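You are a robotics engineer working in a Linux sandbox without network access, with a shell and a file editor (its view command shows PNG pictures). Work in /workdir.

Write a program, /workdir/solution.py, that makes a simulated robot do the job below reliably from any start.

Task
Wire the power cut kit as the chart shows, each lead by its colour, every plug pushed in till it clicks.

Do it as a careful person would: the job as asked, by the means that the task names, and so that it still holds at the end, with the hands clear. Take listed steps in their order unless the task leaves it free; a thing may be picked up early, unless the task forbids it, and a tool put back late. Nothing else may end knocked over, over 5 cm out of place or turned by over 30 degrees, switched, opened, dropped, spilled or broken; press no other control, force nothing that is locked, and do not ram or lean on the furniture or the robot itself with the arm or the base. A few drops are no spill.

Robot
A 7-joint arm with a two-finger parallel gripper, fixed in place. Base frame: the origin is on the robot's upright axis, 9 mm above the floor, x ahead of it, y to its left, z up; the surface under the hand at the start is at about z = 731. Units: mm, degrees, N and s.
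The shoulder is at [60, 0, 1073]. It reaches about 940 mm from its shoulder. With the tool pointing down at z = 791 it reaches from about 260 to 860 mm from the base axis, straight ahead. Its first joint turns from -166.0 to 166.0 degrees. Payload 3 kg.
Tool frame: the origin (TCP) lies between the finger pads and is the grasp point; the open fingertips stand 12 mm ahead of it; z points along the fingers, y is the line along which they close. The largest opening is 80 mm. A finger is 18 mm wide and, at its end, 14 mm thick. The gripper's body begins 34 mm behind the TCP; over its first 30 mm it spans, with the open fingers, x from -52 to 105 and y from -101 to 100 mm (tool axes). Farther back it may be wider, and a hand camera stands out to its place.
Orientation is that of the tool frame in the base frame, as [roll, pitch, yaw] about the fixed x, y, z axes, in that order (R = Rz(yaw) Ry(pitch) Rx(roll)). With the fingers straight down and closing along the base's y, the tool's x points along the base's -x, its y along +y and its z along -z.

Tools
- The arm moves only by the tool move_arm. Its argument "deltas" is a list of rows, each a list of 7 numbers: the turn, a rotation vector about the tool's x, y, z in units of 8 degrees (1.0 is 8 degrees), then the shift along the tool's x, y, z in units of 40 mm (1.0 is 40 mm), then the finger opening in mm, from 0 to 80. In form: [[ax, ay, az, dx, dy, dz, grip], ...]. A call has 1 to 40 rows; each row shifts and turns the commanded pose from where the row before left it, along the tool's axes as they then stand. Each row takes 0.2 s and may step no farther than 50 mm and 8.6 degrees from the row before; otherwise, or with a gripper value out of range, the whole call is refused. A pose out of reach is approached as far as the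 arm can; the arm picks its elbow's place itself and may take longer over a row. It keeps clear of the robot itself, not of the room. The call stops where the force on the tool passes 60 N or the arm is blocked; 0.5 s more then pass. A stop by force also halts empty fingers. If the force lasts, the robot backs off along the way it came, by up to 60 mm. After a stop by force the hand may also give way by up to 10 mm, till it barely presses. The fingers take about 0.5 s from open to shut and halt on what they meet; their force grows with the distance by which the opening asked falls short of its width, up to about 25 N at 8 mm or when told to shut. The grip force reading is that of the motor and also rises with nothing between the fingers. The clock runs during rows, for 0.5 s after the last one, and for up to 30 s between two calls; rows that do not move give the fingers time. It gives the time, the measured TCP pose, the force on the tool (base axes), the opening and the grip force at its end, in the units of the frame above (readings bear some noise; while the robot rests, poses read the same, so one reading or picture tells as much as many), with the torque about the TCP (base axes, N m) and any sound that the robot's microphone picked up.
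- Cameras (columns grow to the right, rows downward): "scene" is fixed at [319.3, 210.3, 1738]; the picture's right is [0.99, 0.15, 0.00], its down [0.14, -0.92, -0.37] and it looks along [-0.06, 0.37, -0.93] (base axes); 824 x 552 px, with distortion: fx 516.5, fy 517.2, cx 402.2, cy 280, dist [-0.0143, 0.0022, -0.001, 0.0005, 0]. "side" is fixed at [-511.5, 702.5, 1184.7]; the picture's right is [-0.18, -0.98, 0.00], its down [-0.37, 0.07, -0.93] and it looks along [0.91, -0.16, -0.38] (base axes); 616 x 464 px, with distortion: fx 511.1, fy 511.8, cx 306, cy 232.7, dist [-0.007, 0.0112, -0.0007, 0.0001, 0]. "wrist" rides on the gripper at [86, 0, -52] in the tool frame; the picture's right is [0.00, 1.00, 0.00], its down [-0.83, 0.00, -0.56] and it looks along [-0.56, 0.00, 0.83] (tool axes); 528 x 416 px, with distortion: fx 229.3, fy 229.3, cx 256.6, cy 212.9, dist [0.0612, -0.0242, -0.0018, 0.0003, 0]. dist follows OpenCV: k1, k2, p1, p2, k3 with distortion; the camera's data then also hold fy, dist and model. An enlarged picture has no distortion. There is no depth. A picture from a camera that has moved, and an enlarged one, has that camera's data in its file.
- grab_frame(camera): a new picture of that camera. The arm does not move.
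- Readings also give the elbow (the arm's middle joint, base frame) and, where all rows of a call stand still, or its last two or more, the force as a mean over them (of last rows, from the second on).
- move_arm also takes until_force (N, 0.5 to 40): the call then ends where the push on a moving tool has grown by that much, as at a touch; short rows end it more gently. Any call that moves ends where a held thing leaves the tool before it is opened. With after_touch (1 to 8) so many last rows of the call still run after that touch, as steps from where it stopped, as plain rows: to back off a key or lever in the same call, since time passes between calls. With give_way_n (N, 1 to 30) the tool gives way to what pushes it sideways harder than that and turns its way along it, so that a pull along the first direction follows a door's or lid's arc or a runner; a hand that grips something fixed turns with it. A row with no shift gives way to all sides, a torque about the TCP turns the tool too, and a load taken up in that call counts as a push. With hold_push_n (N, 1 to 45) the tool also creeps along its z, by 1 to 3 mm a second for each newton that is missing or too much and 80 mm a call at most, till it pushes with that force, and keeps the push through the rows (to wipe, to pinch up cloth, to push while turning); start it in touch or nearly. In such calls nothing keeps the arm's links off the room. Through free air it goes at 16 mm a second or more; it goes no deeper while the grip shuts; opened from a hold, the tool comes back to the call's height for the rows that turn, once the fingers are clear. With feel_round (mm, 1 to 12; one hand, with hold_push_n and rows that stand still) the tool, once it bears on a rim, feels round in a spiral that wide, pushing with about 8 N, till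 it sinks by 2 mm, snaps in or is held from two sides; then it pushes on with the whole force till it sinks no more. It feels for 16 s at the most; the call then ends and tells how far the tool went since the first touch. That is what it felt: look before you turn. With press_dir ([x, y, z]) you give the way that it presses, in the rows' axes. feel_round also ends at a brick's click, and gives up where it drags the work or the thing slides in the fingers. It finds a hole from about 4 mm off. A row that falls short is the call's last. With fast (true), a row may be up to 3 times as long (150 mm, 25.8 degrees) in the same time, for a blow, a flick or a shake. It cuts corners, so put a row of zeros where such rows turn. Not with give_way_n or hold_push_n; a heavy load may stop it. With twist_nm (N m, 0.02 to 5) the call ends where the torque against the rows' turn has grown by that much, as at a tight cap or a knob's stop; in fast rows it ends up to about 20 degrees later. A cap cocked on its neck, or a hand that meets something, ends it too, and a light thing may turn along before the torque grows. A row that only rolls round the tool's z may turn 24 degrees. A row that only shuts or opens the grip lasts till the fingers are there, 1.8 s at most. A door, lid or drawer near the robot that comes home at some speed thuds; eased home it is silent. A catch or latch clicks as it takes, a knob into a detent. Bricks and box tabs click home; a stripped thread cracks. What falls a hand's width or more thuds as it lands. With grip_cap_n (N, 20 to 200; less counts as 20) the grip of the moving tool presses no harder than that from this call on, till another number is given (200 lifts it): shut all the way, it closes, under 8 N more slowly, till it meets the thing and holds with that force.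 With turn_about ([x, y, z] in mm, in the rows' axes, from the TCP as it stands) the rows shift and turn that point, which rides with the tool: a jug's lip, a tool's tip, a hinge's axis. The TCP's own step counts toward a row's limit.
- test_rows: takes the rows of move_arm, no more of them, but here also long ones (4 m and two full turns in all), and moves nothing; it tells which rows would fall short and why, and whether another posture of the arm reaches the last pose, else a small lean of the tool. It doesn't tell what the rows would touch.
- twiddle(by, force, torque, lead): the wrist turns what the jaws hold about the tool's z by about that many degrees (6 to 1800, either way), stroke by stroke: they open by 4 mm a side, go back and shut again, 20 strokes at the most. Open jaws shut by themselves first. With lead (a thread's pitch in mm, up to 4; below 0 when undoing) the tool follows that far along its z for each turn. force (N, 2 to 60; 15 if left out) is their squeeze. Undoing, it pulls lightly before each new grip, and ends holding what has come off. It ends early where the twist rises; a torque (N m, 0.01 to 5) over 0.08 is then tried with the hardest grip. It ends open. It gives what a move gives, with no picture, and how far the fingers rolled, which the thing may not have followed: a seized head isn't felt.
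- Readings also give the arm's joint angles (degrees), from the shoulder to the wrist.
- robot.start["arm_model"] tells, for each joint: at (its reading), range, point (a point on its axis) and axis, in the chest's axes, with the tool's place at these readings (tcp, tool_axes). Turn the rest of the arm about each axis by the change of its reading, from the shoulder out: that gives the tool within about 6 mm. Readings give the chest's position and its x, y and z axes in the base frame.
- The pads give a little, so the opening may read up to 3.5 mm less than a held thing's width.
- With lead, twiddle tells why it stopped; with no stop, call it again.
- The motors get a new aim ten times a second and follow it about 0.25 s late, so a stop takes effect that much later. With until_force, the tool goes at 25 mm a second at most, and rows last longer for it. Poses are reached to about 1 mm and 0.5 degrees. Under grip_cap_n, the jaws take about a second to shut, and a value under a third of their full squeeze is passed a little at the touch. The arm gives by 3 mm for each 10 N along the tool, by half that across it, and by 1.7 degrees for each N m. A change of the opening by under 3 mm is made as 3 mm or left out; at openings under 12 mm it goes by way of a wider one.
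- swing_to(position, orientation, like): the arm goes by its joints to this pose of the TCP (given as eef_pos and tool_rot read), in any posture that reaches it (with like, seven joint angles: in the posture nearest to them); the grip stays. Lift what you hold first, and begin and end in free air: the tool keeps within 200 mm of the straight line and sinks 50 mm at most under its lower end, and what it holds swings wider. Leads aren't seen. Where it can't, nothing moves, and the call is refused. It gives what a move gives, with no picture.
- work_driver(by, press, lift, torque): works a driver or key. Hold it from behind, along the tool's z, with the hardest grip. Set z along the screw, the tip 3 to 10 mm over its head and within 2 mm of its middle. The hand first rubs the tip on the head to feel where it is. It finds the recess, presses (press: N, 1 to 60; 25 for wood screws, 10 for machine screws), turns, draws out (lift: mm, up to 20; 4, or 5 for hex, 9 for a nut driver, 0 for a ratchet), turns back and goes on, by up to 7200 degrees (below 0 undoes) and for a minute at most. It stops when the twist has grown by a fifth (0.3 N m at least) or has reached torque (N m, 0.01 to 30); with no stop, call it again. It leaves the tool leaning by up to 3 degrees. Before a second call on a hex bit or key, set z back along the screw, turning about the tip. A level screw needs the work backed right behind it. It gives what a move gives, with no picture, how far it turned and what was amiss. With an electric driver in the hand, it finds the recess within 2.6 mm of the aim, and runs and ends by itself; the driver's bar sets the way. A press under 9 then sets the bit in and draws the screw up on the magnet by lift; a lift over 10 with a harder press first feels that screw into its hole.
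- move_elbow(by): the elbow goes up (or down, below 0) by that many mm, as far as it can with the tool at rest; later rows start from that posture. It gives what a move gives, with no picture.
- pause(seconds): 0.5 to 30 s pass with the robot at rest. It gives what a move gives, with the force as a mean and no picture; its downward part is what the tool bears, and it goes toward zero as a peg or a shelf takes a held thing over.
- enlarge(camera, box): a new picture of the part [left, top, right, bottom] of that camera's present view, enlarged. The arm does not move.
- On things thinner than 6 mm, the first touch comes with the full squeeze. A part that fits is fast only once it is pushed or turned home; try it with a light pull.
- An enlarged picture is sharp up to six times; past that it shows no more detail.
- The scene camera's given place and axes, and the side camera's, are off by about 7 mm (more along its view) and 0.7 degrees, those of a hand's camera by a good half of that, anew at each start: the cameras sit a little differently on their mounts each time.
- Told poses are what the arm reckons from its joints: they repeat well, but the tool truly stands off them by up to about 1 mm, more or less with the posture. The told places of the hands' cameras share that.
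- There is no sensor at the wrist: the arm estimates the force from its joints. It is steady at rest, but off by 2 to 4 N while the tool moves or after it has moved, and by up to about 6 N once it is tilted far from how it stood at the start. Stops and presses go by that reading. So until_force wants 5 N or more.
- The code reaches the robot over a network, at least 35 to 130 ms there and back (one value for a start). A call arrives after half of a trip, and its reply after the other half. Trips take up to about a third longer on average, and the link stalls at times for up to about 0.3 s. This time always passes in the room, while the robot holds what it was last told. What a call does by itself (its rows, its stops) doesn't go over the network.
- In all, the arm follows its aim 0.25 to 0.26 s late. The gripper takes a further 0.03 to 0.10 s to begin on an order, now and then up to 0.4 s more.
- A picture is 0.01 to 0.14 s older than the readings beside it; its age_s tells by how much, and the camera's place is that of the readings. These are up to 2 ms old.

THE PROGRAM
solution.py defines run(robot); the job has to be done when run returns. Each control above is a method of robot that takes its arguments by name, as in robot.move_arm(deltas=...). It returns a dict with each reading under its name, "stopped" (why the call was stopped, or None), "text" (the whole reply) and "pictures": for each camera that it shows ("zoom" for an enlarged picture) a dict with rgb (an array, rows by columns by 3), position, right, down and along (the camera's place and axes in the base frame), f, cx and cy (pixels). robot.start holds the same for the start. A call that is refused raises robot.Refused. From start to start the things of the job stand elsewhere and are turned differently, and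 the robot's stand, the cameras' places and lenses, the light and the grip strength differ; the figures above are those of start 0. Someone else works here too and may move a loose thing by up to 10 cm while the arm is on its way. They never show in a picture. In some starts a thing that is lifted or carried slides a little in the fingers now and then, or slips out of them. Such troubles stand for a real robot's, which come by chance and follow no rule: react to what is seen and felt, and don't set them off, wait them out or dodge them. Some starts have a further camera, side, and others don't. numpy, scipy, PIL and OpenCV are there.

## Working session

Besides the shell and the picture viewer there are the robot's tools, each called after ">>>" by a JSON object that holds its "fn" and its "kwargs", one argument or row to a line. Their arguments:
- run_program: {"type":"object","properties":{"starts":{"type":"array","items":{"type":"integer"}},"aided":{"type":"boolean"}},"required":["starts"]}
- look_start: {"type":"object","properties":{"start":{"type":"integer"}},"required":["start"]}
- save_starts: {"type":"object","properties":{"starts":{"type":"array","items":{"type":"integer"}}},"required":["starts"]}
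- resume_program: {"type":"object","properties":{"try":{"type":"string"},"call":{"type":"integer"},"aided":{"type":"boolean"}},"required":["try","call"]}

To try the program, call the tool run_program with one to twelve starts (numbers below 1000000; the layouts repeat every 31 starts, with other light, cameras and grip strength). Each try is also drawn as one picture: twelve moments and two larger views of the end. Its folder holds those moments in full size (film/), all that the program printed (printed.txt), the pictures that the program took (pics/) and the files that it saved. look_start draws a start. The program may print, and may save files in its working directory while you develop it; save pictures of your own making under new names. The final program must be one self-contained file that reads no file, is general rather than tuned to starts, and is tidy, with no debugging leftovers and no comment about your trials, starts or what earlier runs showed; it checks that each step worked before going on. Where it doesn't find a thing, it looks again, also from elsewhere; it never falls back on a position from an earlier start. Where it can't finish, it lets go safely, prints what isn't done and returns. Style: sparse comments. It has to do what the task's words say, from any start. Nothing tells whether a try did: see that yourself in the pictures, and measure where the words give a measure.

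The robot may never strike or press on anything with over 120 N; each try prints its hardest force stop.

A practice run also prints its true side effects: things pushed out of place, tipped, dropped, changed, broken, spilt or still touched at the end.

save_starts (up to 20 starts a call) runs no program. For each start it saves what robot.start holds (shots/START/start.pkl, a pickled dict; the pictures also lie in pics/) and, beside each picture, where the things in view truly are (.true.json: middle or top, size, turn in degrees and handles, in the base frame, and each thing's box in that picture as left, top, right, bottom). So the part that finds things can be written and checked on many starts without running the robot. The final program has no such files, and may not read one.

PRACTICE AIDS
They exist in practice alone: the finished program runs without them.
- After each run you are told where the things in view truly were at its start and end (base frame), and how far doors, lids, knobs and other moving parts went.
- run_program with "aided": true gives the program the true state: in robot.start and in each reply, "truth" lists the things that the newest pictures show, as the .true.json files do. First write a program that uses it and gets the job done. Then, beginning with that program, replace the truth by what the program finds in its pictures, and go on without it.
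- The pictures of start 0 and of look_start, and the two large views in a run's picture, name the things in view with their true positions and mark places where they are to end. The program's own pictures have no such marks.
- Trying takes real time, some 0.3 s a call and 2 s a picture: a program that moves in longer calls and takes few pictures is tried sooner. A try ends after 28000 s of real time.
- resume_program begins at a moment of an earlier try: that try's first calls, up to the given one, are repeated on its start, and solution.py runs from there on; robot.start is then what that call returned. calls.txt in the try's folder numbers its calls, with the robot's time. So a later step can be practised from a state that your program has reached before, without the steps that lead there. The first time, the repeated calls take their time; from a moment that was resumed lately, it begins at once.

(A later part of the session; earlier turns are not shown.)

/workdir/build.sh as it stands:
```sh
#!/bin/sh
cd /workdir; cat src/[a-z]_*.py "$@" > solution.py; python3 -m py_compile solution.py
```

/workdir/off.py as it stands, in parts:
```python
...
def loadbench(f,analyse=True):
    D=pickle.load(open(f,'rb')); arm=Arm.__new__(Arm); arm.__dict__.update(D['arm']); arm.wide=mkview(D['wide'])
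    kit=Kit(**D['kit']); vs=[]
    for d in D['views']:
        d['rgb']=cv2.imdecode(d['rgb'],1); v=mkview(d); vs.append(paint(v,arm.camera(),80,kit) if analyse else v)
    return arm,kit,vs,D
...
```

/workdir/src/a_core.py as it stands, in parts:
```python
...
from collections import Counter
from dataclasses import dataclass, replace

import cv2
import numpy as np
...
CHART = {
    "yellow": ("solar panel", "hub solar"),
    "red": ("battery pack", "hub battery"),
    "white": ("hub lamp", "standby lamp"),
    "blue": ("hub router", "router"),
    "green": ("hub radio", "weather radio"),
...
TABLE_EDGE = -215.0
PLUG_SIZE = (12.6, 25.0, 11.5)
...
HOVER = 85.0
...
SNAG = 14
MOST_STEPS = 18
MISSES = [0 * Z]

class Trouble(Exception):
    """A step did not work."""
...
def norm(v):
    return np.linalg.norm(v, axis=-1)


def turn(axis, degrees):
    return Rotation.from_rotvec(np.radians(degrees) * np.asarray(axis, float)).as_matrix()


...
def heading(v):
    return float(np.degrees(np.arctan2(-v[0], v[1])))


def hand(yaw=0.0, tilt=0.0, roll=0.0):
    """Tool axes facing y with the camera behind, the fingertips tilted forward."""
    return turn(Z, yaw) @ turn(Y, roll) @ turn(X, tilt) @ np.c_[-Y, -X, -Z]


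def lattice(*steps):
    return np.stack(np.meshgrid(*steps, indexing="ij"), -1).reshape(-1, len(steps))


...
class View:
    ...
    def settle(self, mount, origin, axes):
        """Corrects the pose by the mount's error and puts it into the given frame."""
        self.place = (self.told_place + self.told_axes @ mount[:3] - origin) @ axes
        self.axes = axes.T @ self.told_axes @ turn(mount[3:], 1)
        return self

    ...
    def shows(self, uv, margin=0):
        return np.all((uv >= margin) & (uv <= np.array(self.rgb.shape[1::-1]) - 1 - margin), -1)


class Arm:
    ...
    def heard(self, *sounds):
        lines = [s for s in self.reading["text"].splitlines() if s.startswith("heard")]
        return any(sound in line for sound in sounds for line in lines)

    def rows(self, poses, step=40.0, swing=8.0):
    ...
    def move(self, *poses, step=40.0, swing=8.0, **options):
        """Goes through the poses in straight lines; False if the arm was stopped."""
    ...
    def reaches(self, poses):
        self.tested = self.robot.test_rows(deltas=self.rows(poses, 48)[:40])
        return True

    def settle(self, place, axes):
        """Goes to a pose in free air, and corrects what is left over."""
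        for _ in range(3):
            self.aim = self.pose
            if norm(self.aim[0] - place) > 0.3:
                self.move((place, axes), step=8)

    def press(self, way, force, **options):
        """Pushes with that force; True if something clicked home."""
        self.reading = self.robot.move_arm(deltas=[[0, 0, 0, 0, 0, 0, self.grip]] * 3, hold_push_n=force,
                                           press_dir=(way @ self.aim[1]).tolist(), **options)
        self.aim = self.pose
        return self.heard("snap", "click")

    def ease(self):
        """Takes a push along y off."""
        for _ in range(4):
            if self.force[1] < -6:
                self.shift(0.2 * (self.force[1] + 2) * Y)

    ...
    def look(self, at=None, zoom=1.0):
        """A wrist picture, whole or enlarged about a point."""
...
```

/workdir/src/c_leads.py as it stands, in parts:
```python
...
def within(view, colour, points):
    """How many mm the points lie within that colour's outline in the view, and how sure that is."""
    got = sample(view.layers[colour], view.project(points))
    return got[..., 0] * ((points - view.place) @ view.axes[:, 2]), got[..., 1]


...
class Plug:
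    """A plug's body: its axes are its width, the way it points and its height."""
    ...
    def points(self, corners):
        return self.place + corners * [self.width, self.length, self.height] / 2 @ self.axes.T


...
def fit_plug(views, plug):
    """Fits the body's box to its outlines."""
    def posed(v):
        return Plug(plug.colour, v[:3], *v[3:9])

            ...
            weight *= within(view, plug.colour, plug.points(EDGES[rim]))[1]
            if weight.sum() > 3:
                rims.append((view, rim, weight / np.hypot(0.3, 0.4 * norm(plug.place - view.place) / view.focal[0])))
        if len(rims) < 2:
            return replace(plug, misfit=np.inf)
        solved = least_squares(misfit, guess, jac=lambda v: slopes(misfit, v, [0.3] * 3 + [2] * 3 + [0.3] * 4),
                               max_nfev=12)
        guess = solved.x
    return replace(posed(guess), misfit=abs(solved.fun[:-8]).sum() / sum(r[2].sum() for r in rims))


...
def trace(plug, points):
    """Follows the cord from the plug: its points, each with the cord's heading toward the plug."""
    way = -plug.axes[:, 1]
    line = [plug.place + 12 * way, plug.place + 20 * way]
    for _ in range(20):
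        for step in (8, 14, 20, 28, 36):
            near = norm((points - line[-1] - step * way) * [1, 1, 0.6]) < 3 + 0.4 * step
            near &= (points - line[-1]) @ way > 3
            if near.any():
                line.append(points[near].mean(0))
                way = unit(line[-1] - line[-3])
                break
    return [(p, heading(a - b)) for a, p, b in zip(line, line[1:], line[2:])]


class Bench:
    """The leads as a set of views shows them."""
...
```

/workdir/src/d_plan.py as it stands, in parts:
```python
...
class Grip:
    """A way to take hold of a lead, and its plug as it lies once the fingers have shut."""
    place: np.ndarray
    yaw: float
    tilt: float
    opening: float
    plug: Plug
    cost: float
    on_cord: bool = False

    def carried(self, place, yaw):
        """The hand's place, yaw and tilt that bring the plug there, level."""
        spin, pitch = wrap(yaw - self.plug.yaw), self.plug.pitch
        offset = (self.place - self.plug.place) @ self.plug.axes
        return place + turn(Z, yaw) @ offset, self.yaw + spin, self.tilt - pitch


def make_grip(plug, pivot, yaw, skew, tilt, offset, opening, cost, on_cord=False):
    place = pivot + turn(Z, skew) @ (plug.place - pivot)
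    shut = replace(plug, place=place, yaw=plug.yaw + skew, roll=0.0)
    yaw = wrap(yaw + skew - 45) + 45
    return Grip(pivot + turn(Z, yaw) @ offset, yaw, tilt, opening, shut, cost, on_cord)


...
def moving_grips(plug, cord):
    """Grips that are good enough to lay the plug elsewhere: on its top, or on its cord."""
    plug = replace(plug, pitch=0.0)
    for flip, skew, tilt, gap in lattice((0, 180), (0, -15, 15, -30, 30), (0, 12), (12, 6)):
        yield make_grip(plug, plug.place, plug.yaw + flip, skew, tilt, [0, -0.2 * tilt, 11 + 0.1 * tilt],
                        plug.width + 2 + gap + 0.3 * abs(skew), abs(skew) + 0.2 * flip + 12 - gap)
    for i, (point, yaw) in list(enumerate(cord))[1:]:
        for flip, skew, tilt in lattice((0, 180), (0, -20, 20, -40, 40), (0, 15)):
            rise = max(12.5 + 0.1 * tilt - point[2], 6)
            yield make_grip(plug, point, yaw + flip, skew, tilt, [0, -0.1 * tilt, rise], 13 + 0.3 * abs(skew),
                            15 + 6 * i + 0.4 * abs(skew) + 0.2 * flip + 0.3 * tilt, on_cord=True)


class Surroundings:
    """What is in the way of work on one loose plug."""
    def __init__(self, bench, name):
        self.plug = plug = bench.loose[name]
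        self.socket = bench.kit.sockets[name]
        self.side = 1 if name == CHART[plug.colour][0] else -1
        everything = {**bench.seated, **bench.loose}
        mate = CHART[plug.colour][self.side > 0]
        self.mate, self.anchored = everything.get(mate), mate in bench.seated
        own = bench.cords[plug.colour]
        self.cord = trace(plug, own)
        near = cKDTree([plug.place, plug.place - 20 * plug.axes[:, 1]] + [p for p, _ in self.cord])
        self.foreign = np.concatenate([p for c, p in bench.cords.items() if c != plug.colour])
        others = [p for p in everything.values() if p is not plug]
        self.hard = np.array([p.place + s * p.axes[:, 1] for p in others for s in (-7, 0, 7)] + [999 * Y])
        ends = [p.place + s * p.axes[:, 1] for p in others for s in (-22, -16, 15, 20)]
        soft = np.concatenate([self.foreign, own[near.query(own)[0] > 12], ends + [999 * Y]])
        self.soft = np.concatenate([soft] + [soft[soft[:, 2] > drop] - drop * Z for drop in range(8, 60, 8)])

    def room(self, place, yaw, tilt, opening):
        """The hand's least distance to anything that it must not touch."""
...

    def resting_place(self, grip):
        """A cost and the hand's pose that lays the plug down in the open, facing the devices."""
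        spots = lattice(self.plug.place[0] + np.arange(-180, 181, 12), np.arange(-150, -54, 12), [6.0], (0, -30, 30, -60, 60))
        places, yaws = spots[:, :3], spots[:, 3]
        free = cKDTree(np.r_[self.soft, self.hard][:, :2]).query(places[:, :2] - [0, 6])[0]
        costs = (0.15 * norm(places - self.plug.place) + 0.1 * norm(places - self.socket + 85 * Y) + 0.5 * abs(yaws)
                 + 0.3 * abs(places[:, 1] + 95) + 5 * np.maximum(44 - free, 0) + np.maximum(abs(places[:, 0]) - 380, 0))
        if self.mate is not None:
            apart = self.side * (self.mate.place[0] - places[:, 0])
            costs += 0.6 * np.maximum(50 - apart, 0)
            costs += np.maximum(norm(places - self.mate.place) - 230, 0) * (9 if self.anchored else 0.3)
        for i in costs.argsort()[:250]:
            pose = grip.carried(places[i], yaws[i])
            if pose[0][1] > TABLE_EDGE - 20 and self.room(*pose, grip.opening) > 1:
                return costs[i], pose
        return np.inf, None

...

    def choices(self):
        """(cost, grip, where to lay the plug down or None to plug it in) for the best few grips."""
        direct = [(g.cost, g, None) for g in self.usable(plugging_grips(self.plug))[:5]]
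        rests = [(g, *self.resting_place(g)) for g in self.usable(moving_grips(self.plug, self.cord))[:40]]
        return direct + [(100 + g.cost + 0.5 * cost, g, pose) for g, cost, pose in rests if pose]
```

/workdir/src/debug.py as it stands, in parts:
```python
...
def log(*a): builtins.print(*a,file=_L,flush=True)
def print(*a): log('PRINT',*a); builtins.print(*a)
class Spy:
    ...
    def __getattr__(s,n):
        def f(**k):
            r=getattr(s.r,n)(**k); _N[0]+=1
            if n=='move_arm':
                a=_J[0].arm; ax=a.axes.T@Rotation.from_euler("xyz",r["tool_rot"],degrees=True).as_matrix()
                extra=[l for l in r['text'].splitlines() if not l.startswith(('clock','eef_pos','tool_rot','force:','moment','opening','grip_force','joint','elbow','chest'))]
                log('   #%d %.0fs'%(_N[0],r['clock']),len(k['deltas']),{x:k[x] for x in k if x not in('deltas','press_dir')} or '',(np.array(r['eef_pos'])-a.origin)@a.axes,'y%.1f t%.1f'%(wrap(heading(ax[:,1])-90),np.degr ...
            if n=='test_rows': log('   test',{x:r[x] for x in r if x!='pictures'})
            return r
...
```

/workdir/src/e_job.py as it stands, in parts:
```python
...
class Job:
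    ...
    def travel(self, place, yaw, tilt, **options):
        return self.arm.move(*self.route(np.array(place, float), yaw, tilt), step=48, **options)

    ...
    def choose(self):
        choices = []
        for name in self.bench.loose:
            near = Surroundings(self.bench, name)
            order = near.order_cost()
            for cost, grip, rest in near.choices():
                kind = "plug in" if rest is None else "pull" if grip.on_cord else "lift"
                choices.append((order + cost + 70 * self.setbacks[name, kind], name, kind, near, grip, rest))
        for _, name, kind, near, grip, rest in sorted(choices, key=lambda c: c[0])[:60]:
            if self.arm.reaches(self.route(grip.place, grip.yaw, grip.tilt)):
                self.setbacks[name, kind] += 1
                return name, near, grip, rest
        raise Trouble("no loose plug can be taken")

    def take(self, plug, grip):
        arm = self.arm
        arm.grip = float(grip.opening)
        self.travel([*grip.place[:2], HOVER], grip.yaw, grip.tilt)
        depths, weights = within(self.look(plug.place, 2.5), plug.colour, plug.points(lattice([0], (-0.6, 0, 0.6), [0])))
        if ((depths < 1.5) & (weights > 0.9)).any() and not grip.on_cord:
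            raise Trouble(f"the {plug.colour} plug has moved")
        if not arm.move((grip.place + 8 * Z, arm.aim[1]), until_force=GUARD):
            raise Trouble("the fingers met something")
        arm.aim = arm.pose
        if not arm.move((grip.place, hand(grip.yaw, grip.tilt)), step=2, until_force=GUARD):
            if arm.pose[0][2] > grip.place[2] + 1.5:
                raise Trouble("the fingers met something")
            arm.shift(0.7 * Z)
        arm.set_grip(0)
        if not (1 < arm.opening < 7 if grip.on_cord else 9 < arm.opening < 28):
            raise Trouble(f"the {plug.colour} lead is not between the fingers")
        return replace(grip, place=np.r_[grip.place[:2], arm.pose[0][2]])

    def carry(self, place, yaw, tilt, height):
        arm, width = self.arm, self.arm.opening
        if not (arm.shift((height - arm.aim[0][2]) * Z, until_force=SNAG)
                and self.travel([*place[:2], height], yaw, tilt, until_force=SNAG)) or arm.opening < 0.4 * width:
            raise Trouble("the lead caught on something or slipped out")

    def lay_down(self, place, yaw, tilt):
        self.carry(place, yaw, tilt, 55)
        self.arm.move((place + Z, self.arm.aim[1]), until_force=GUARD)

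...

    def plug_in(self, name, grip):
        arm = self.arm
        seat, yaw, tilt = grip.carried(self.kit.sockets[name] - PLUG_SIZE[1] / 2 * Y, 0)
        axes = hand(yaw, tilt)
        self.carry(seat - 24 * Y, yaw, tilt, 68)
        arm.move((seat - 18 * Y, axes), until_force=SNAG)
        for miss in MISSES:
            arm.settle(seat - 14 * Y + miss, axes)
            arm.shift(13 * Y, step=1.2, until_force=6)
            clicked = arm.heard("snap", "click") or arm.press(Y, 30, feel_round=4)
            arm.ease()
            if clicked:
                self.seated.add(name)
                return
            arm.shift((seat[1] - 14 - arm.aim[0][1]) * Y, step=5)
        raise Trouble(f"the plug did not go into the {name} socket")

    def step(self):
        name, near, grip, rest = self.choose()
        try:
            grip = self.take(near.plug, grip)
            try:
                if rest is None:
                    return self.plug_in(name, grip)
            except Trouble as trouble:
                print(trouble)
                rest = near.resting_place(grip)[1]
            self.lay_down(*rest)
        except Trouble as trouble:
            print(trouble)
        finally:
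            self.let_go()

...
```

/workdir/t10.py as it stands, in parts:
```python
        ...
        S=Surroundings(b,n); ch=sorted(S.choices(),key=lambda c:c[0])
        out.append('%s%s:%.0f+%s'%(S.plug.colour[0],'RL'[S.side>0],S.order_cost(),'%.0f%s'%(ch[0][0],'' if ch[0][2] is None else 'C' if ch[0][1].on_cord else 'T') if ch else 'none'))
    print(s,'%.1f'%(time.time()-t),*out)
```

View /workdir/v/a.jpg

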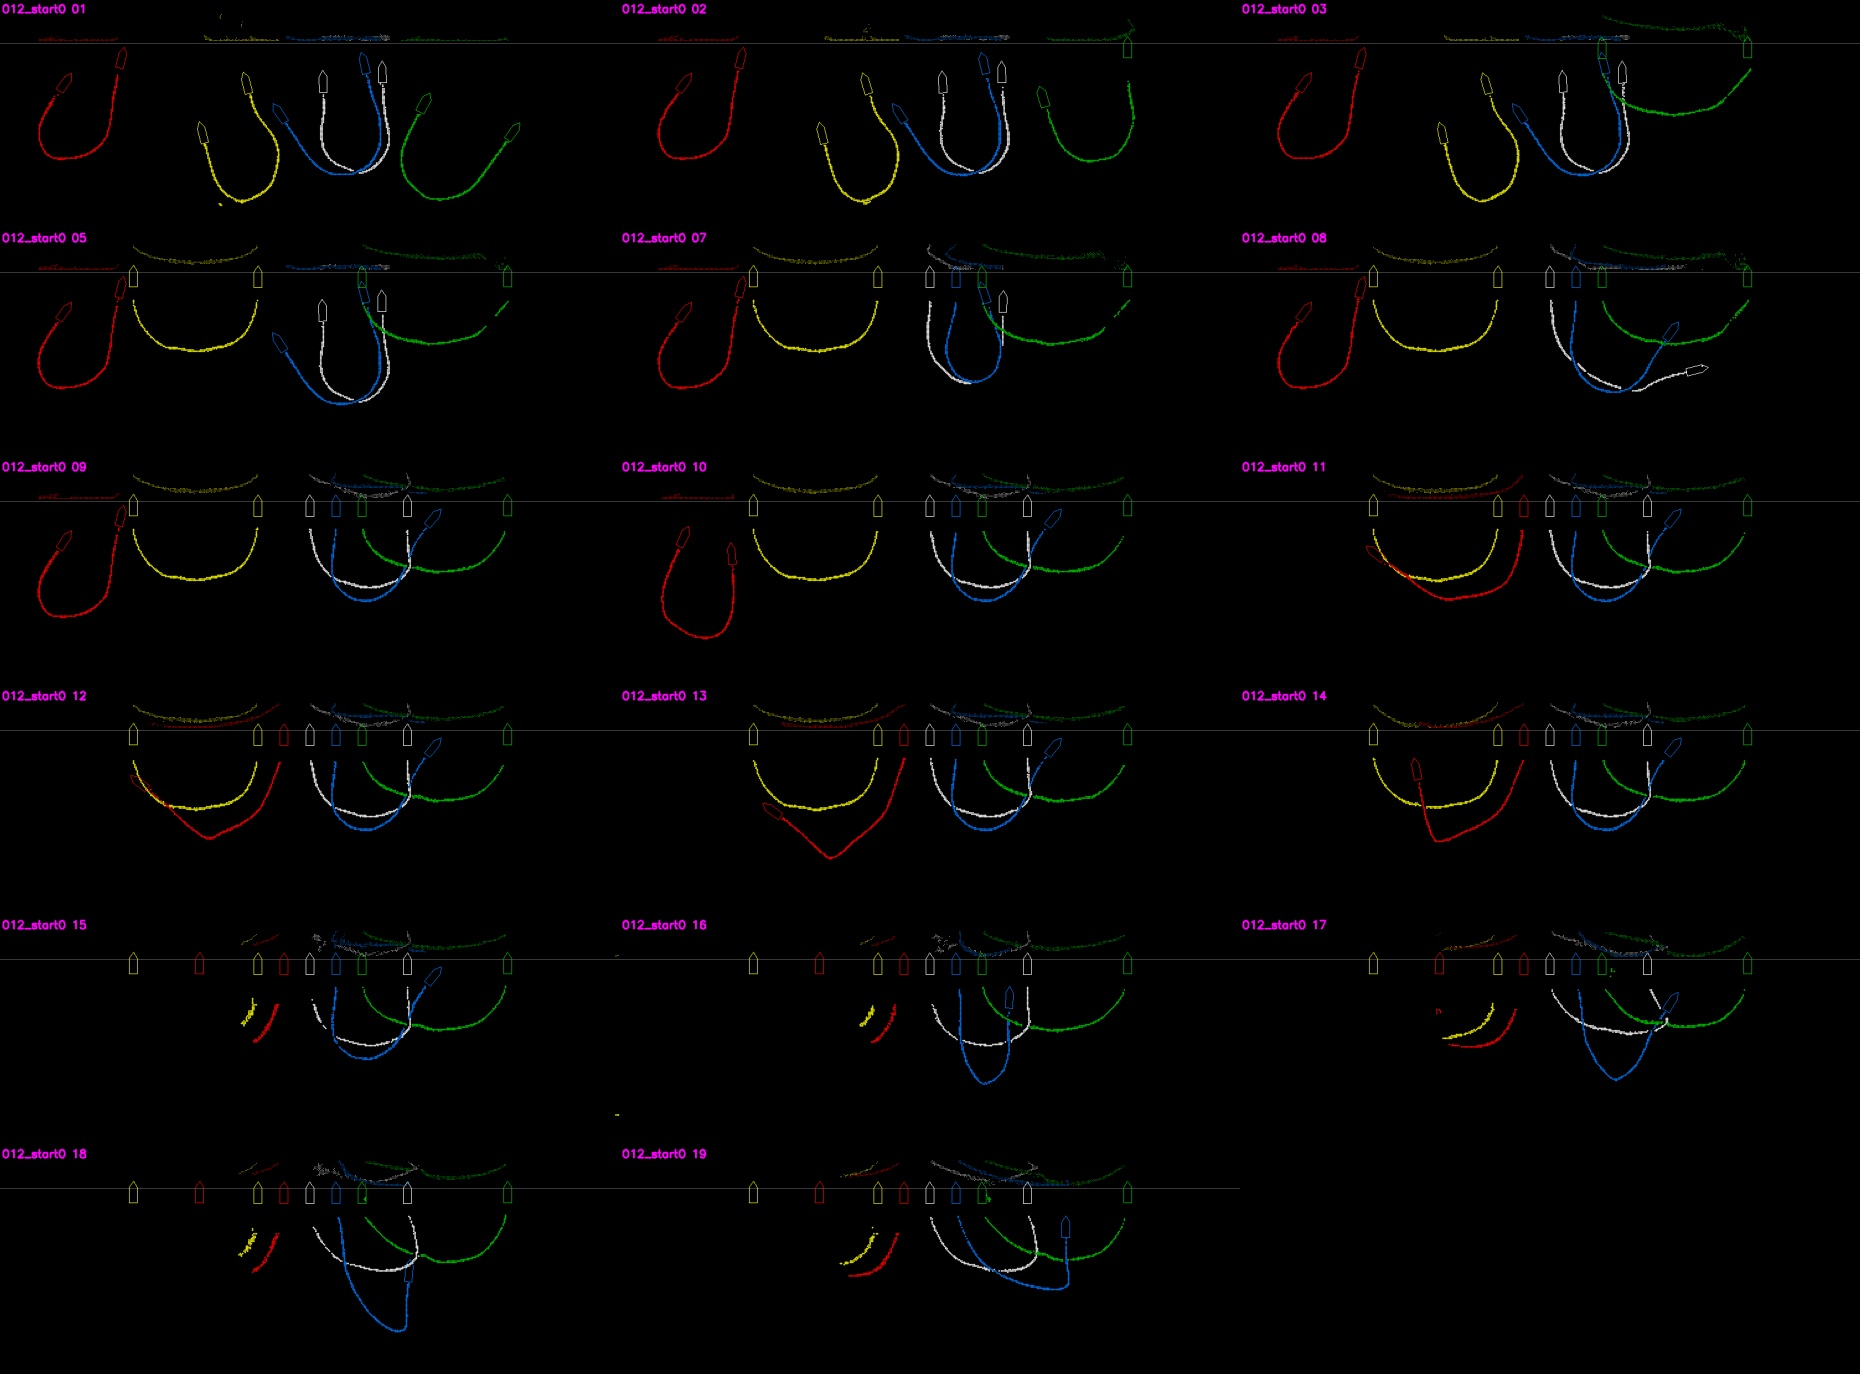

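```bash
cd /workdir && grep -B1 "^plug_in" runs/012_start13/log.txt | grep -v '^--' | paste - - | awk '{for(i=1;i<=NF;i++) if($i=="o") printf "%s ", $(i+1); print $(NF-1),$NF}' | head -8
python3 - <<'EOF'
import re
def sub(f,a,b):
    s=open(f).read(); assert a in s,(f,a); open(f,'w').write(s.replace(a,b))
f='src/c_leads.py'
sub(f,'for _ in range(20):\n        for step','for _ in range(45):\n        for step')
sub(f,'''    return replace(posed(guess), misfit=abs(solved.fun[:-8]).sum() / sum(r[2].sum() for r in rims))
''','''    if abs(guess[4] + 1) < 5.5 and guess[2] < 8.2:
        guess[[2, 4]] = PLUG_SIZE[2] / 2, 0
    return replace(posed(guess), misfit=abs(solved.fun[:-8]).sum() / sum(r[2].sum() for r in rims))
''')
f='src/d_plan.py'
sub(f,'''    on_cord: bool = False

''','''    along: float = 0.0

    @property
    def on_cord(self):
        return self.along > 0

''')
sub(f,'''cost, on_cord=False):
    place = pivot + turn(Z, skew) @ (plug.place - pivot)
''','''cost, along=0.0):
    place = pivot + turn(Z, skew) @ (plug.place - pivot)
    if along:
        place[2] = pivot[2] + offset[2] - 8
''')
sub(f,'shut, cost, on_cord)','shut, cost, along)')
sub(f,'for i, (point, yaw) in list(enumerate(cord))[1:]:','for point, yaw, along in cord[1:20]:')
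sub(f,'15 + 6 * i + 0.4 * abs(skew) + 0.2 * flip + 0.3 * tilt, on_cord=True)','10 + 0.7 * along + 0.4 * abs(skew) + 0.2 * flip + 0.3 * tilt, along)')
sub(f,'[p for p, _ in self.cord])','[p for p, _, _ in self.cord[:24]])')
s=open(f).read()
a=s.index('    def resting_place'); b=s.index('    def choices')
s=s[:a]+'''    def slack(self, grip, place):
        """How much cord is to spare between a seated mate and the hand at that place."""
        if not self.anchored or not self.cord:
            return np.inf
        tail = self.mate.place - 22 * Y
        end, _, traced = self.cord[-1]
        left = max(traced + norm(end - tail), SHORTEST_CORD) - grip.along
        return max(0.9 * left - 10, norm(grip.place - tail)) - norm(place - tail)

    def resting_place(self, grip):
        """A cost and the hand's pose that lays the plug down in the open, facing the devices."""
        for cost, place, yaw in self.spots:
            pose = grip.carried(place, yaw)
            if pose[0][1] > TABLE_EDGE - 20 and self.slack(grip, pose[0]) > 0 and self.room(*pose, grip.opening) > 1:
                return cost, pose
        return np.inf, None

    @cached_property
    def spots(self):
        xs = self.plug.place[0] + np.arange(-216, 217, 12)
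        spots = lattice(xs, np.arange(-186, -53, 12), [6.0], (0, -30, 30, -60, 60))
        places, yaws = spots[:, :3], spots[:, 3]
        free = cKDTree(np.r_[self.soft, self.hard][:, :2]).query(places[:, :2] - [0, 4])[0]
        costs = (0.15 * norm(places - self.plug.place) + 0.1 * norm(places - self.socket + 85 * Y) + 0.5 * abs(yaws)
                 + 0.3 * abs(places[:, 1] + 95) + 0.35 * np.maximum(46 - free, 0) ** 2
                 + np.maximum(abs(places[:, 0]) - 380, 0) + 5 * np.maximum(30 + 1.4 * abs(yaws) + places[:, 1], 0))
        if self.mate is not None:
            apart = self.side * (self.mate.place[0] - places[:, 0])
            costs += 0.6 * np.maximum(50 - apart, 0) + np.maximum(norm(places - self.mate.place) - 240, 0)
        return [(costs[i], places[i], yaws[i]) for i in costs.argsort()[:400]]

    def covering(self, plugs):
        """How many of these plugs the lead will lie over once it is plugged in."""
        left, right = (self.sockets[name][0] for name in CHART[self.plug.colour])
        angles = np.linspace(0, np.pi, 60)
        depth = 40 + 0.4 * np.sqrt(max((SHORTEST_CORD + 25) ** 2 - (right - left) ** 2, 0))
        arc = np.c_[(left + right + (right - left) * np.sign(np.cos(angles)) * abs(np.cos(angles)) ** 0.75) / 2,
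                    -depth * np.sin(angles) ** 0.75]
        return sum(np.clip((38 - norm(arc - p.place[:2]).min()) / 16, 0, 1) for p in plugs if p.colour != self.plug.colour)

    def order_cost(self, loose):
        """Less for a lead that is begun, lies on top, and will neither cover a plug nor cross itself."""
        cost = 70 * self.covering(loose)
        if self.anchored:
            return cost - 60
        cost += sum(12 for p, _, _ in self.cord[:20]
                    if ((norm((self.foreign - p)[:, :2]) < 9) & (self.foreign[:, 2] > p[2] + 3)).sum() > 1)
        if self.mate is None:
            return cost + 150
        apart = self.side * (self.mate.place[0] - self.socket[0])
        return cost + 0.15 * abs(apart - 150) + np.clip(4 * (50 - apart), 0, 250)

'''+s[b:]
s=s.replace('self.socket = bench.kit.sockets[name]','self.sockets, self.socket = bench.kit.sockets, bench.kit.sockets[name]')
open(f,'w').write(s)
sub('src/c_leads.py','''    return [(p, heading(a - b)) for a, p, b in zip(line, line[1:], line[2:])]''','''    lengths = np.cumsum(norm(np.diff(line, axis=0)))
    return [(p, heading(a - b), s) for a, p, b, s in zip(line, line[1:], line[2:], lengths)]''')
sub('src/c_leads.py',"its points, each with the cord's heading toward the plug.","its points, each with its heading and distance to the plug.")
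f='src/a_core.py'
sub(f,'from dataclasses import dataclass, replace\n','from dataclasses import dataclass, replace\nfrom functools import cached_property\n')
sub(f,'MOST_STEPS = 18\nMISSES = [0 * Z]','MOST_STEPS = 20\nSHORTEST_CORD = 265.0\nWIDE_PLUG = 14.2')
sub(f,'''        self.tested = self.robot.test_rows(deltas=self.rows(poses, 48)[:40])
        return True''','''        return "every row is in reach" in self.robot.test_rows(deltas=self.rows(poses, 48)[:40])["text"]''')
s=open(f).read(); a=s.index('    def press('); b=s.index('    def ease'); open(f,'w').write(s[:a]+s[b:])
f='src/e_job.py'
sub(f,'near.order_cost()','near.order_cost(self.bench.loose.values())')
s=open(f).read()
a=s.index('    def take'); b=s.index('        if not arm.move((grip.place + 8')
s=s[:a]+'''    def check_from_above(self, plug, grip):
        """A last close look: the grip, corrected by what it shows."""
        view = self.look(grip.place - 10 * Z, 2.5)
        if grip.on_cord:
            depth, weight = within(view, plug.colour, grip.place - 10 * Z)
            if depth < -4 and weight > 0.9:
                raise Trouble(f"the {plug.colour} lead has moved")
            return grip
        seen = fit_plug(self.bench.views + [view] * 2, plug)
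        depths, weights = within(view, plug.colour, seen.points(lattice([0], (-0.6, 0, 0.6), [0.6])))
        shift = (seen.place - plug.place) * [1, 1, 0]
        if ((depths < 1) & (weights > 0.9)).any() or norm(shift) > 6:
            raise Trouble(f"the {plug.colour} plug has moved")
        return replace(grip, place=grip.place + shift, plug=replace(grip.plug, place=grip.plug.place + shift))

    def take(self, plug, grip):
        arm = self.arm
        arm.grip = float(grip.opening)
        self.travel([*grip.place[:2], HOVER], grip.yaw, grip.tilt)
        grip = self.check_from_above(plug, grip)
'''+s[b:]
a=s.index('    def plug_in'); b=s.index('    def step')
s=s[:a]+'''    def push_home(self, seat, axes, forces):
        """Brings the pin to the socket and pushes ever harder; True once it clicks."""
        arm = self.arm
        arm.settle(seat - 13 * Y, axes)
        arm.shift(12 * Y, step=1.0, until_force=6)
        for force in forces:
            if arm.heard("snap", "click"):
                break
            way = seat[1] + 3 + 0.3 * force - arm.aim[0][1]
            arm.shift(way * Y - 0.05 * force * Z, step=1.0, until_force=force)
        clicked = arm.heard("snap", "click")
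        arm.ease()
        if not clicked:
            arm.shift((seat[1] - 14 - arm.aim[0][1]) * Y, step=5)
        return clicked

    def socket_for(self, name, colour):
        """The socket that takes the held plug, going by its width."""
        wide = self.arm.opening > WIDE_PLUG
        if colour == "green":
            name = CHART[colour][not wide]
        if name in self.seated or self.arm.opening > (18 if colour == "green" else WIDE_PLUG):
            raise Trouble(f"the {colour} plug sits badly in the fingers")
        return name

    def plug_in(self, name, grip):
        arm = self.arm
        name = self.socket_for(name, grip.plug.colour)
        seat, yaw, tilt = grip.carried(self.kit.sockets[name] - PLUG_SIZE[1] / 2 * Y, 0)
        axes = hand(yaw, tilt)
        self.carry(seat - 24 * Y, yaw, tilt, 68)
        arm.move((seat - 18 * Y, axes), until_force=SNAG)
        for rise, forces in ((0, (20, 32, 40)), (2, (32,)), (-2, (32,))):
            if self.push_home(seat + rise * Z, axes, forces):
                self.seated.add(name)
                return
        raise Trouble(f"the plug did not go into the {name} socket")

'''+s[b:]
s=s.replace('''    def lay_down(self, place, yaw, tilt):
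        self.carry(place, yaw, tilt, 55)''','''    def lay_down(self, grip, place, yaw, tilt):
        self.carry(place, yaw, tilt, 60 + 0.15 * grip.along)''').replace('self.lay_down(*rest)','self.lay_down(grip, *rest)')
open(f,'w').write(s)
open('src/debug.py','a').write('''
_TR=[None]
_ga=Spy.__getattr__
def _ga2(s,n):
    f=_ga(s,n)
    def g(**k):
        r=f(**k)
        if r.get('truth'): _TR[0]=r['truth']
        return r
    return g
Spy.__getattr__=_ga2
def _true(s,p):
    T=[((np.array(t['centre'])-s.arm.origin)@s.arm.axes,t) for t in _TR[0] or [] if t['name']==p.colour+' plug']
    if not T: return None
    c,t=min(T,key=lambda t:norm(t[0]-p.place)); return c,t
_cfa=Job.check_from_above
def _c(s,plug,grip):
    g=_cfa(s,plug,grip); t=_true(s,plug); sh=g.place-grip.place
    log('ABOVE shift',sh@plug.axes,*(('err',(plug.place+sh-t[0])@plug.axes,'tilt',t[1]['tilt'],t[1]['size'],np.diff(t[1]['foot_top_z'])) if t else ()))
    return g
Job.check_from_above=_c
_ph=Job.push_home
def _p(s,seat,axes,forces):
    if _TR[0]:
        s.arm.look(seat-10*Y-10*Z,4); t=_true(s,Plug(s.col,seat,0))
        if t: log('INHAND',t[0]-s.arm.pose[0],'tilt',t[1]['tilt'])
    r=_ph(s,seat,axes,forces); log('PUSH',seat,r); return r
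Job.push_home=_p
_pi=Job.plug_in
def _q(s,name,grip): s.col=grip.plug.colour; return _pi(s,name,grip)
Job.plug_in=_q
''')
sub('src/debug.py',"'STOP' if r['stopped'] else '',' | '.join(extra))","'STOP' if r['stopped'] else '',' | '.join(e for e in extra if 'as much as was asked' not in e and 'mean force' not in e))")
sub('src/debug.py',"if n=='test_rows': log('   test',{x:r[x] for x in r if x!='pictures'})","if n=='test_rows' and 'every row is in' not in r['text']: log('   test',r['text'][:200])")
EOF
sed -i 's/S.order_cost()/S.order_cost(b.loose.values())/' t10.py; python3 t10.py 0 3 19 22; ./build.sh src/debug.py
python3 -c "
from off import *
for s in (0,9,13):
    a,k,v,B=loadbench(f'runs/012_start{s}/bench01.pkl'); b=Bench(v,k,set())
    for n in b.loose:
        S=Surroundings(b,n); e,_,l=S.cord[-1]; print(S.plug.colour[0],round(l),round(l+norm(e-S.mate.place)-22),end=' | ')
    print()
"
```

```text
11.1 weather radio
10.7 hub solar
10.7 standby lamp
11.1 solar panel
11.1 hub lamp
14.8 hub radio
11.1 hub battery
10.7 plug_in router
0 2.4 yL:75+0 yR:79+0 rL:391+0 rR:130+0 wL:7+0 wR:16+none bL:152+23 bR:138+none gL:145+0 gR:133+0
3 2.2 yL:27+0 yR:103+0 rL:362+0 rR:103+0 wL:63+0 wR:132+0 bL:325+0 bR:144+0 gL:79+157C gR:75+0
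19 2.2 yL:55+148T yR:327+26 rL:419+0 rR:175+0 wL:74+41 wR:267+145C bL:179+0 bR:88+none gL:90+0 gR:195+178C
22 2.1 yL:84+0 yR:74+8 rR:290+0 wL:0+194C wR:6+0 bL:242+44 bR:193+217C gL:148+0 gR:168+0
y 327 327 | y 329 327 | r 322 328 | r 325 328 | w 324 326 | w 162 296 | b 327 325 | b 325 325 | g 325 325 | g 328 325 | 
y 327 325 | y 329 326 | r 331 328 | r 326 329 | w 329 325 | w 327 326 | b 328 324 | b 327 324 | g 326 324 | g 327 324 | 
y 320 321 | y 318 321 | r 322 324 | r 319 324 | w 131 249 | w 73 208 | b 322 321 | b 322 321 | g 320 321 | g 316 321 | 
```

```bash
cd /workdir && sed -i 's/SHORTEST_CORD = 265.0/SHORTEST_CORD = 305.0/' src/a_core.py && sed -i 's/depth = 40 + 0.4 \* np.sqrt/depth = 40 + 0.33 * np.sqrt/' src/d_plan.py && ./build.sh src/debug.py
```

```text
(no output)
```

>>> {"fn": "run_program", "kwargs": {
  "starts": [13,3,19,22,29,1],
  "aided": true
}}

```text
start 13: the program ran to its end; ended at 797 s after 549 calls; force stops 0; side effects: none; picture: runs/013_start13/film.png
truly, at the start (base frame, mm): yellow lead middle [194.0, 513.0, 742.0]; yellow plug middle [193.0, 604.0, 745.0], turned -41.0 degrees; yellow plug middle [298.0, 571.0, 745.0], turned -55.0 degrees; red lead middle [-8.0, 684.0, 742.0]; red plug middle [91.0, 726.0, 745.0], turned -91.0 degrees; red plug middle [62.0, 692.0, 745.0], turned -45.0 degrees; white lead middle [302.0, 364.0, 738.0]; white plug middle [358.0, 467.0, 746.0], turned -47.0 degrees; white plug middle [394.0, 368.0, 745.0], turned -42.0 degrees; blue lead middle [361.0, 451.0, 742.0]; blue plug middle [399.0, 534.0, 745.0], turned -71.0 degrees; blue plug middle [447.0, 484.0, 745.0], turned -3.0 degrees; green lead middle [557.0, 300.0, 742.0]; green plug middle [568.0, 421.0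, 745.0], turned -33.0 degrees; green plug middle [648.0, 330.0, 745.0], turned -25.0 degrees
truly, at the end (base frame, mm): yellow lead middle [248.0, 598.0, 764.0]; yellow plug middle [208.0, 726.0, 777.0], turned -35.0 degrees; yellow plug middle [377.0, 603.0, 777.0], turned -36.0 degrees; red lead middle [299.0, 549.0, 759.0]; red plug middle [296.0, 660.0, 777.0], turned -35.0 degrees; red plug middle [409.0, 580.0, 777.0], turned -36.0 degrees; white lead middle [454.0, 442.0, 761.0]; white plug middle [441.0, 557.0, 777.0], turned -35.0 degrees; white plug middle [570.0, 467.0, 777.0], turned -35.0 degrees; blue lead middle [497.0, 417.0, 760.0]; blue plug middle [473.0, 535.0, 777.0], turned -36.0 degrees; blue plug middle [626.0, 427.0, 777.0], turned -35.0 degrees; green lead middle [562.0, 385.0, 763.0]; green plug middle [506.0, 512.0, 777.0], turned -35.0 degrees; green plug middle [700.0, 372.0, 777.0], turned -36.0 degrees
the plug did not go into the hub battery socket
the plug did not go into the hub battery socket
Not plugged in: []

start 3: the program ran to its end; ended at 552 s after 374 calls; force stops 2, the hardest at 72 N; side effects: none; picture: runs/013_start3/film.png
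truly, at the start (base frame, mm): yellow lead middle [434.0, 498.0, 735.0]; yellow plug middle [519.0, 570.0, 738.0], turned -83.0 degrees; yellow plug middle [533.0, 447.0, 738.0], turned -83.0 degrees; red lead middle [248.0, 720.0, 735.0]; red plug middle [326.0, 792.0, 738.0], turned -78.0 degrees; red plug middle [352.0, 693.0, 738.0], turned -77.0 degrees; white lead middle [609.0, 277.0, 735.0]; white plug middle [643.0, 382.0, 738.0], turned -46.0 degrees; white plug middle [705.0, 308.0, 738.0], turned -44.0 degrees; blue lead middle [495.0, 405.0, 736.0]; blue plug middle [486.0, 508.0, 738.0], turned -36.0 degrees; blue plug middle [617.0, 444.0, 738.0], turned -46.0 degrees; green lead middle [624.0, 271.0, 736.0]; green plug middle [726.0, 330.0, 738.0], turned -114.0 degrees; green plug middle [699.0, 201.0, 739.0], turned -75.0 degrees
truly, at the end (base frame, mm): yellow lead middle [471.0, 597.0, 757.0]; yellow plug middle [466.0, 739.0, 770.0], turned -53.0 degrees; yellow plug middle [579.0, 566.0, 770.0], turned -54.0 degrees; red lead middle [489.0, 541.0, 754.0]; red plug middle [525.0, 649.0, 770.0], turned -57.0 degrees; red plug middle [601.0, 534.0, 770.0], turned -56.0 degrees; white lead middle [565.0, 395.0, 748.0]; white plug middle [622.0, 499.0, 771.0], turned -53.0 degrees; white plug middle [674.0, 369.0, 738.0], turned -58.0 degrees; blue lead middle [611.0, 341.0, 743.0]; blue plug middle [577.0, 481.0, 738.0], turned -14.0 degrees; blue plug middle [748.0, 313.0, 770.0], turned -59.0 degrees; green lead middle [668.0, 292.0, 765.0]; green plug middle [668.0, 434.0, 771.0], turned -56.0 degrees; green plug middle [791.0, 236.0, 775.0], turned -57.0 degrees; wiring chart middle [873.0, 667.0, 995.0], turned -56.0 degrees
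the lead caught on something or slipped out
no loose plug can be taken
Not plugged in: ['hub router']

start 19: the program ran to its end; ended at 687 s after 521 calls; force stops 1, the hardest at 72 N; side effects: none; picture: runs/013_start19/film.png
truly, at the start (base frame, mm): yellow lead middle [336.0, 360.0, 750.0]; yellow plug middle [355.0, 436.0, 751.0], turned -58.0 degrees; yellow plug middle [459.0, 384.0, 752.0], turned -70.0 degrees; red lead middle [169.0, 655.0, 748.0]; red plug middle [198.0, 788.0, 751.0], turned -42.0 degrees; red plug middle [290.0, 604.0, 751.0], turned -79.0 degrees; white lead middle [506.0, 227.0, 748.0]; white plug middle [514.0, 309.0, 751.0], turned -47.0 degrees; white plug middle [557.0, 310.0, 751.0], turned 10.0 degrees; blue lead middle [329.0, 374.0, 749.0]; blue plug middle [398.0, 464.0, 751.0], turned -68.0 degrees; blue plug middle [434.0, 348.0, 752.0], turned -70.0 degrees; green lead middle [641.0, 98.0, 748.0]; green plug middle [603.0, 201.0, 751.0], turned 0.0 degrees; green plug middle [700.0, 180.0, 752.0], turned -2.0 degrees
truly, at the end (base frame, mm): yellow lead middle [451.0, 294.0, 775.0]; yellow plug middle [498.0, 343.0, 758.0], turned -120.0 degrees; yellow plug middle [491.0, 288.0, 765.0], turned -26.0 degrees; red lead middle [343.0, 504.0, 766.0]; red plug middle [370.0, 614.0, 783.0], turned -51.0 degrees; red plug middle [457.0, 506.0, 783.0], turned -52.0 degrees; white lead middle [466.0, 357.0, 762.0]; white plug middle [481.0, 474.0, 783.0], turned -49.0 degrees; white plug middle [580.0, 352.0, 783.0], turned -49.0 degrees; blue lead middle [454.0, 322.0, 768.0]; blue plug middle [505.0, 442.0, 783.0], turned -50.0 degrees; blue plug middle [501.0, 317.0, 756.0],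 turned 12.0 degrees; green lead middle [542.0, 276.0, 771.0]; green plug middle [531.0, 412.0, 783.0], turned -50.0 degrees; green plug middle [672.0, 226.0, 788.0], turned -53.0 degrees
the lead caught on something or slipped out
the lead caught on something or slipped out
the lead caught on something or slipped out
the lead caught on something or slipped out
the lead caught on something or slipped out
no loose plug can be taken
Not plugged in: ['solar panel', 'hub solar']

start 22: the program ran to its end; ended at 880 s after 630 calls; force stops 0; side effects: none; picture: runs/013_start22/film.png
truly, at the start (base frame, mm): yellow lead middle [392.0, 400.0, 738.0]; yellow plug middle [400.0, 506.0, 740.0], turned -63.0 degrees; yellow plug middle [526.0, 395.0, 740.0], turned -69.0 degrees; red lead middle [355.0, 662.0, 737.0]; red plug middle [388.0, 785.0, 740.0], turned -62.0 degrees; red plug middle [470.0, 627.0, 740.0], turned -49.0 degrees; white lead middle [524.0, 258.0, 738.0]; white plug middle [607.0, 344.0, 740.0], turned -69.0 degrees; white plug middle [618.0, 224.0, 740.0], turned -72.0 degrees; blue lead middle [504.0, 351.0, 737.0]; blue plug middle [565.0, 416.0, 740.0], turned -105.0 degrees; blue plug middle [617.0, 323.0, 740.0], turned -70.0 degrees; green lead middle [607.0, 56.0, 737.0]; green plug middle [601.0, 162.0, 740.0], turned -24.0 degrees; green plug middle [696.0, 118.0, 741.0], turned -25.0 degrees
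truly, at the end (base frame, mm): yellow lead middle [464.0, 512.0, 753.0]; yellow plug middle [468.0, 650.0, 771.0], turned -55.0 degrees; yellow plug middle [581.0, 474.0, 771.0], turned -57.0 degrees; red lead middle [469.0, 488.0, 746.0]; red plug middle [436.0, 636.0, 740.0], turned -21.0 degrees; red plug middle [603.0, 441.0, 771.0], turned -57.0 degrees; white lead middle [608.0, 284.0, 752.0]; white plug middle [624.0, 408.0, 771.0], turned -56.0 degrees; white plug middle [712.0, 278.0, 771.0], turned -56.0 degrees; blue lead middle [626.0, 258.0, 754.0]; blue plug middle [645.0, 377.0, 771.0], turned -57.0 degrees; blue plug middle [749.0, 221.0, 771.0], turned -57.0 degrees; green lead middle [682.0, 206.0, 798.0]; green plug middle [667.0, 343.0, 771.0], turned -55.0 degrees; green plug middle [792.0, 143.0, 776.0], turned -56.0 degrees
the plug did not go into the standby lamp socket
the plug did not go into the hub radio socket
the plug did not go into the hub solar socket
the plug did not go into the hub lamp socket
no loose plug can be taken
Not plugged in: ['battery pack']

start 29: the program ran to its end; ended at 586 s after 521 calls; force stops 0; side effects: none; picture: runs/013_start29/film.png
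truly, at the start (base frame, mm): yellow lead middle [273.0, 386.0, 736.0]; yellow plug middle [271.0, 485.0, 738.0], turned -42.0 degrees; yellow plug middle [370.0, 445.0, 738.0], turned -25.0 degrees; red lead middle [60.0, 576.0, 735.0]; red plug middle [84.0, 696.0, 738.0], turned -39.0 degrees; red plug middle [179.0, 571.0, 738.0], turned -72.0 degrees; white lead middle [506.0, 254.0, 736.0]; white plug middle [466.0, 335.0, 738.0], turned -23.0 degrees; white plug middle [596.0, 347.0, 738.0], turned -13.0 degrees; blue lead middle [357.0, 381.0, 735.0]; blue plug middle [364.0, 471.0, 738.0], turned -51.0 degrees; blue plug middle [450.0, 444.0, 738.0], turned -19.0 degrees; green lead middle [543.0, 263.0, 735.0]; green plug middle [495.0, 360.0, 738.0], turned -14.0 degrees; green plug middle [654.0, 333.0, 738.0], turned -35.0 degrees
truly, at the end (base frame, mm): yellow lead middle [240.0, 575.0, 753.0]; yellow plug middle [207.0, 700.0, 771.0], turned -36.0 degrees; yellow plug middle [368.0, 580.0, 772.0], turned -37.0 degrees; red lead middle [297.0, 522.0, 752.0]; red plug middle [292.0, 636.0, 772.0], turned -37.0 degrees; red plug middle [401.0, 555.0, 771.0], turned -37.0 degrees; white lead middle [452.0, 417.0, 754.0]; white plug middle [435.0, 530.0, 771.0], turned -36.0 degrees; white plug middle [561.0, 436.0, 771.0], turned -37.0 degrees; blue lead middle [489.0, 384.0, 756.0]; blue plug middle [469.0, 505.0, 772.0], turned -37.0 degrees; blue plug middle [615.0, 396.0, 771.0], turned -38.0 degrees; green lead middle [552.0, 351.0, 758.0]; green plug middle [502.0, 480.0, 771.0], turned -35.0 degrees; green plug middle [690.0, 341.0, 770.0], turned -38.0 degrees
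the yellow plug has moved
the yellow lead is not between the fingers
Not plugged in: []

start 1: the program ran to its end; ended at 1018 s after 711 calls; force stops 0; side effects: none; picture: runs/013_start1/film.png
truly, at the start (base frame, mm): yellow lead middle [257.0, 537.0, 744.0]; yellow plug middle [247.0, 668.0, 747.0], turned -7.0 degrees; yellow plug middle [316.0, 574.0, 747.0], turned 5.0 degrees; red lead middle [26.0, 669.0, 744.0]; red plug middle [69.0, 774.0, 747.0], turned -53.0 degrees; red plug middle [108.0, 696.0, 747.0], turned -24.0 degrees; white lead middle [410.0, 423.0, 746.0]; white plug middle [451.0, 514.0, 747.0], turned -67.0 degrees; white plug middle [518.0, 436.0, 747.0], turned -40.0 degrees; blue lead middle [406.0, 469.0, 744.0]; blue plug middle [369.0, 574.0, 747.0], turned -14.0 degrees; blue plug middle [489.0, 543.0, 747.0], turned -14.0 degrees; green lead middle [726.0, 294.0, 744.0]; green plug middle [711.0, 386.0, 747.0], turned -40.0 degrees; green plug middle [839.0, 354.0, 748.0], turned -40.0 degrees
truly, at the end (base frame, mm): yellow lead middle [264.0, 674.0, 762.0]; yellow plug middle [228.0, 799.0, 779.0], turned -36.0 degrees; yellow plug middle [395.0, 673.0, 779.0], turned -37.0 degrees; red lead middle [318.0, 620.0, 760.0]; red plug middle [315.0, 732.0, 778.0], turned -36.0 degrees; red plug middle [427.0, 650.0, 779.0], turned -36.0 degrees; white lead middle [469.0, 512.0, 760.0]; white plug middle [458.0, 627.0, 779.0], turned -36.0 degrees; white plug middle [585.0, 535.0, 779.0], turned -36.0 degrees; blue lead middle [466.0, 478.0, 755.0]; blue plug middle [490.0, 604.0, 778.0], turned -36.0 degrees; blue plug middle [585.0, 451.0, 748.0], turned -64.0 degrees; green lead middle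 [530.0, 437.0, 755.0]; green plug middle [522.0, 580.0, 779.0], turned -34.0 degrees; green plug middle [658.0, 388.0, 751.0], turned -69.0 degrees; wiring chart middle [635.0, 868.0, 1004.0], turned -36.0 degrees
the plug did not go into the router socket
the plug did not go into the router socket
the plug did not go into the hub router socket
the plug did not go into the router socket
the green lead is not between the fingers
the plug did not go into the router socket
the plug did not go into the weather radio socket
Not plugged in: ['router', 'weather radio']
```

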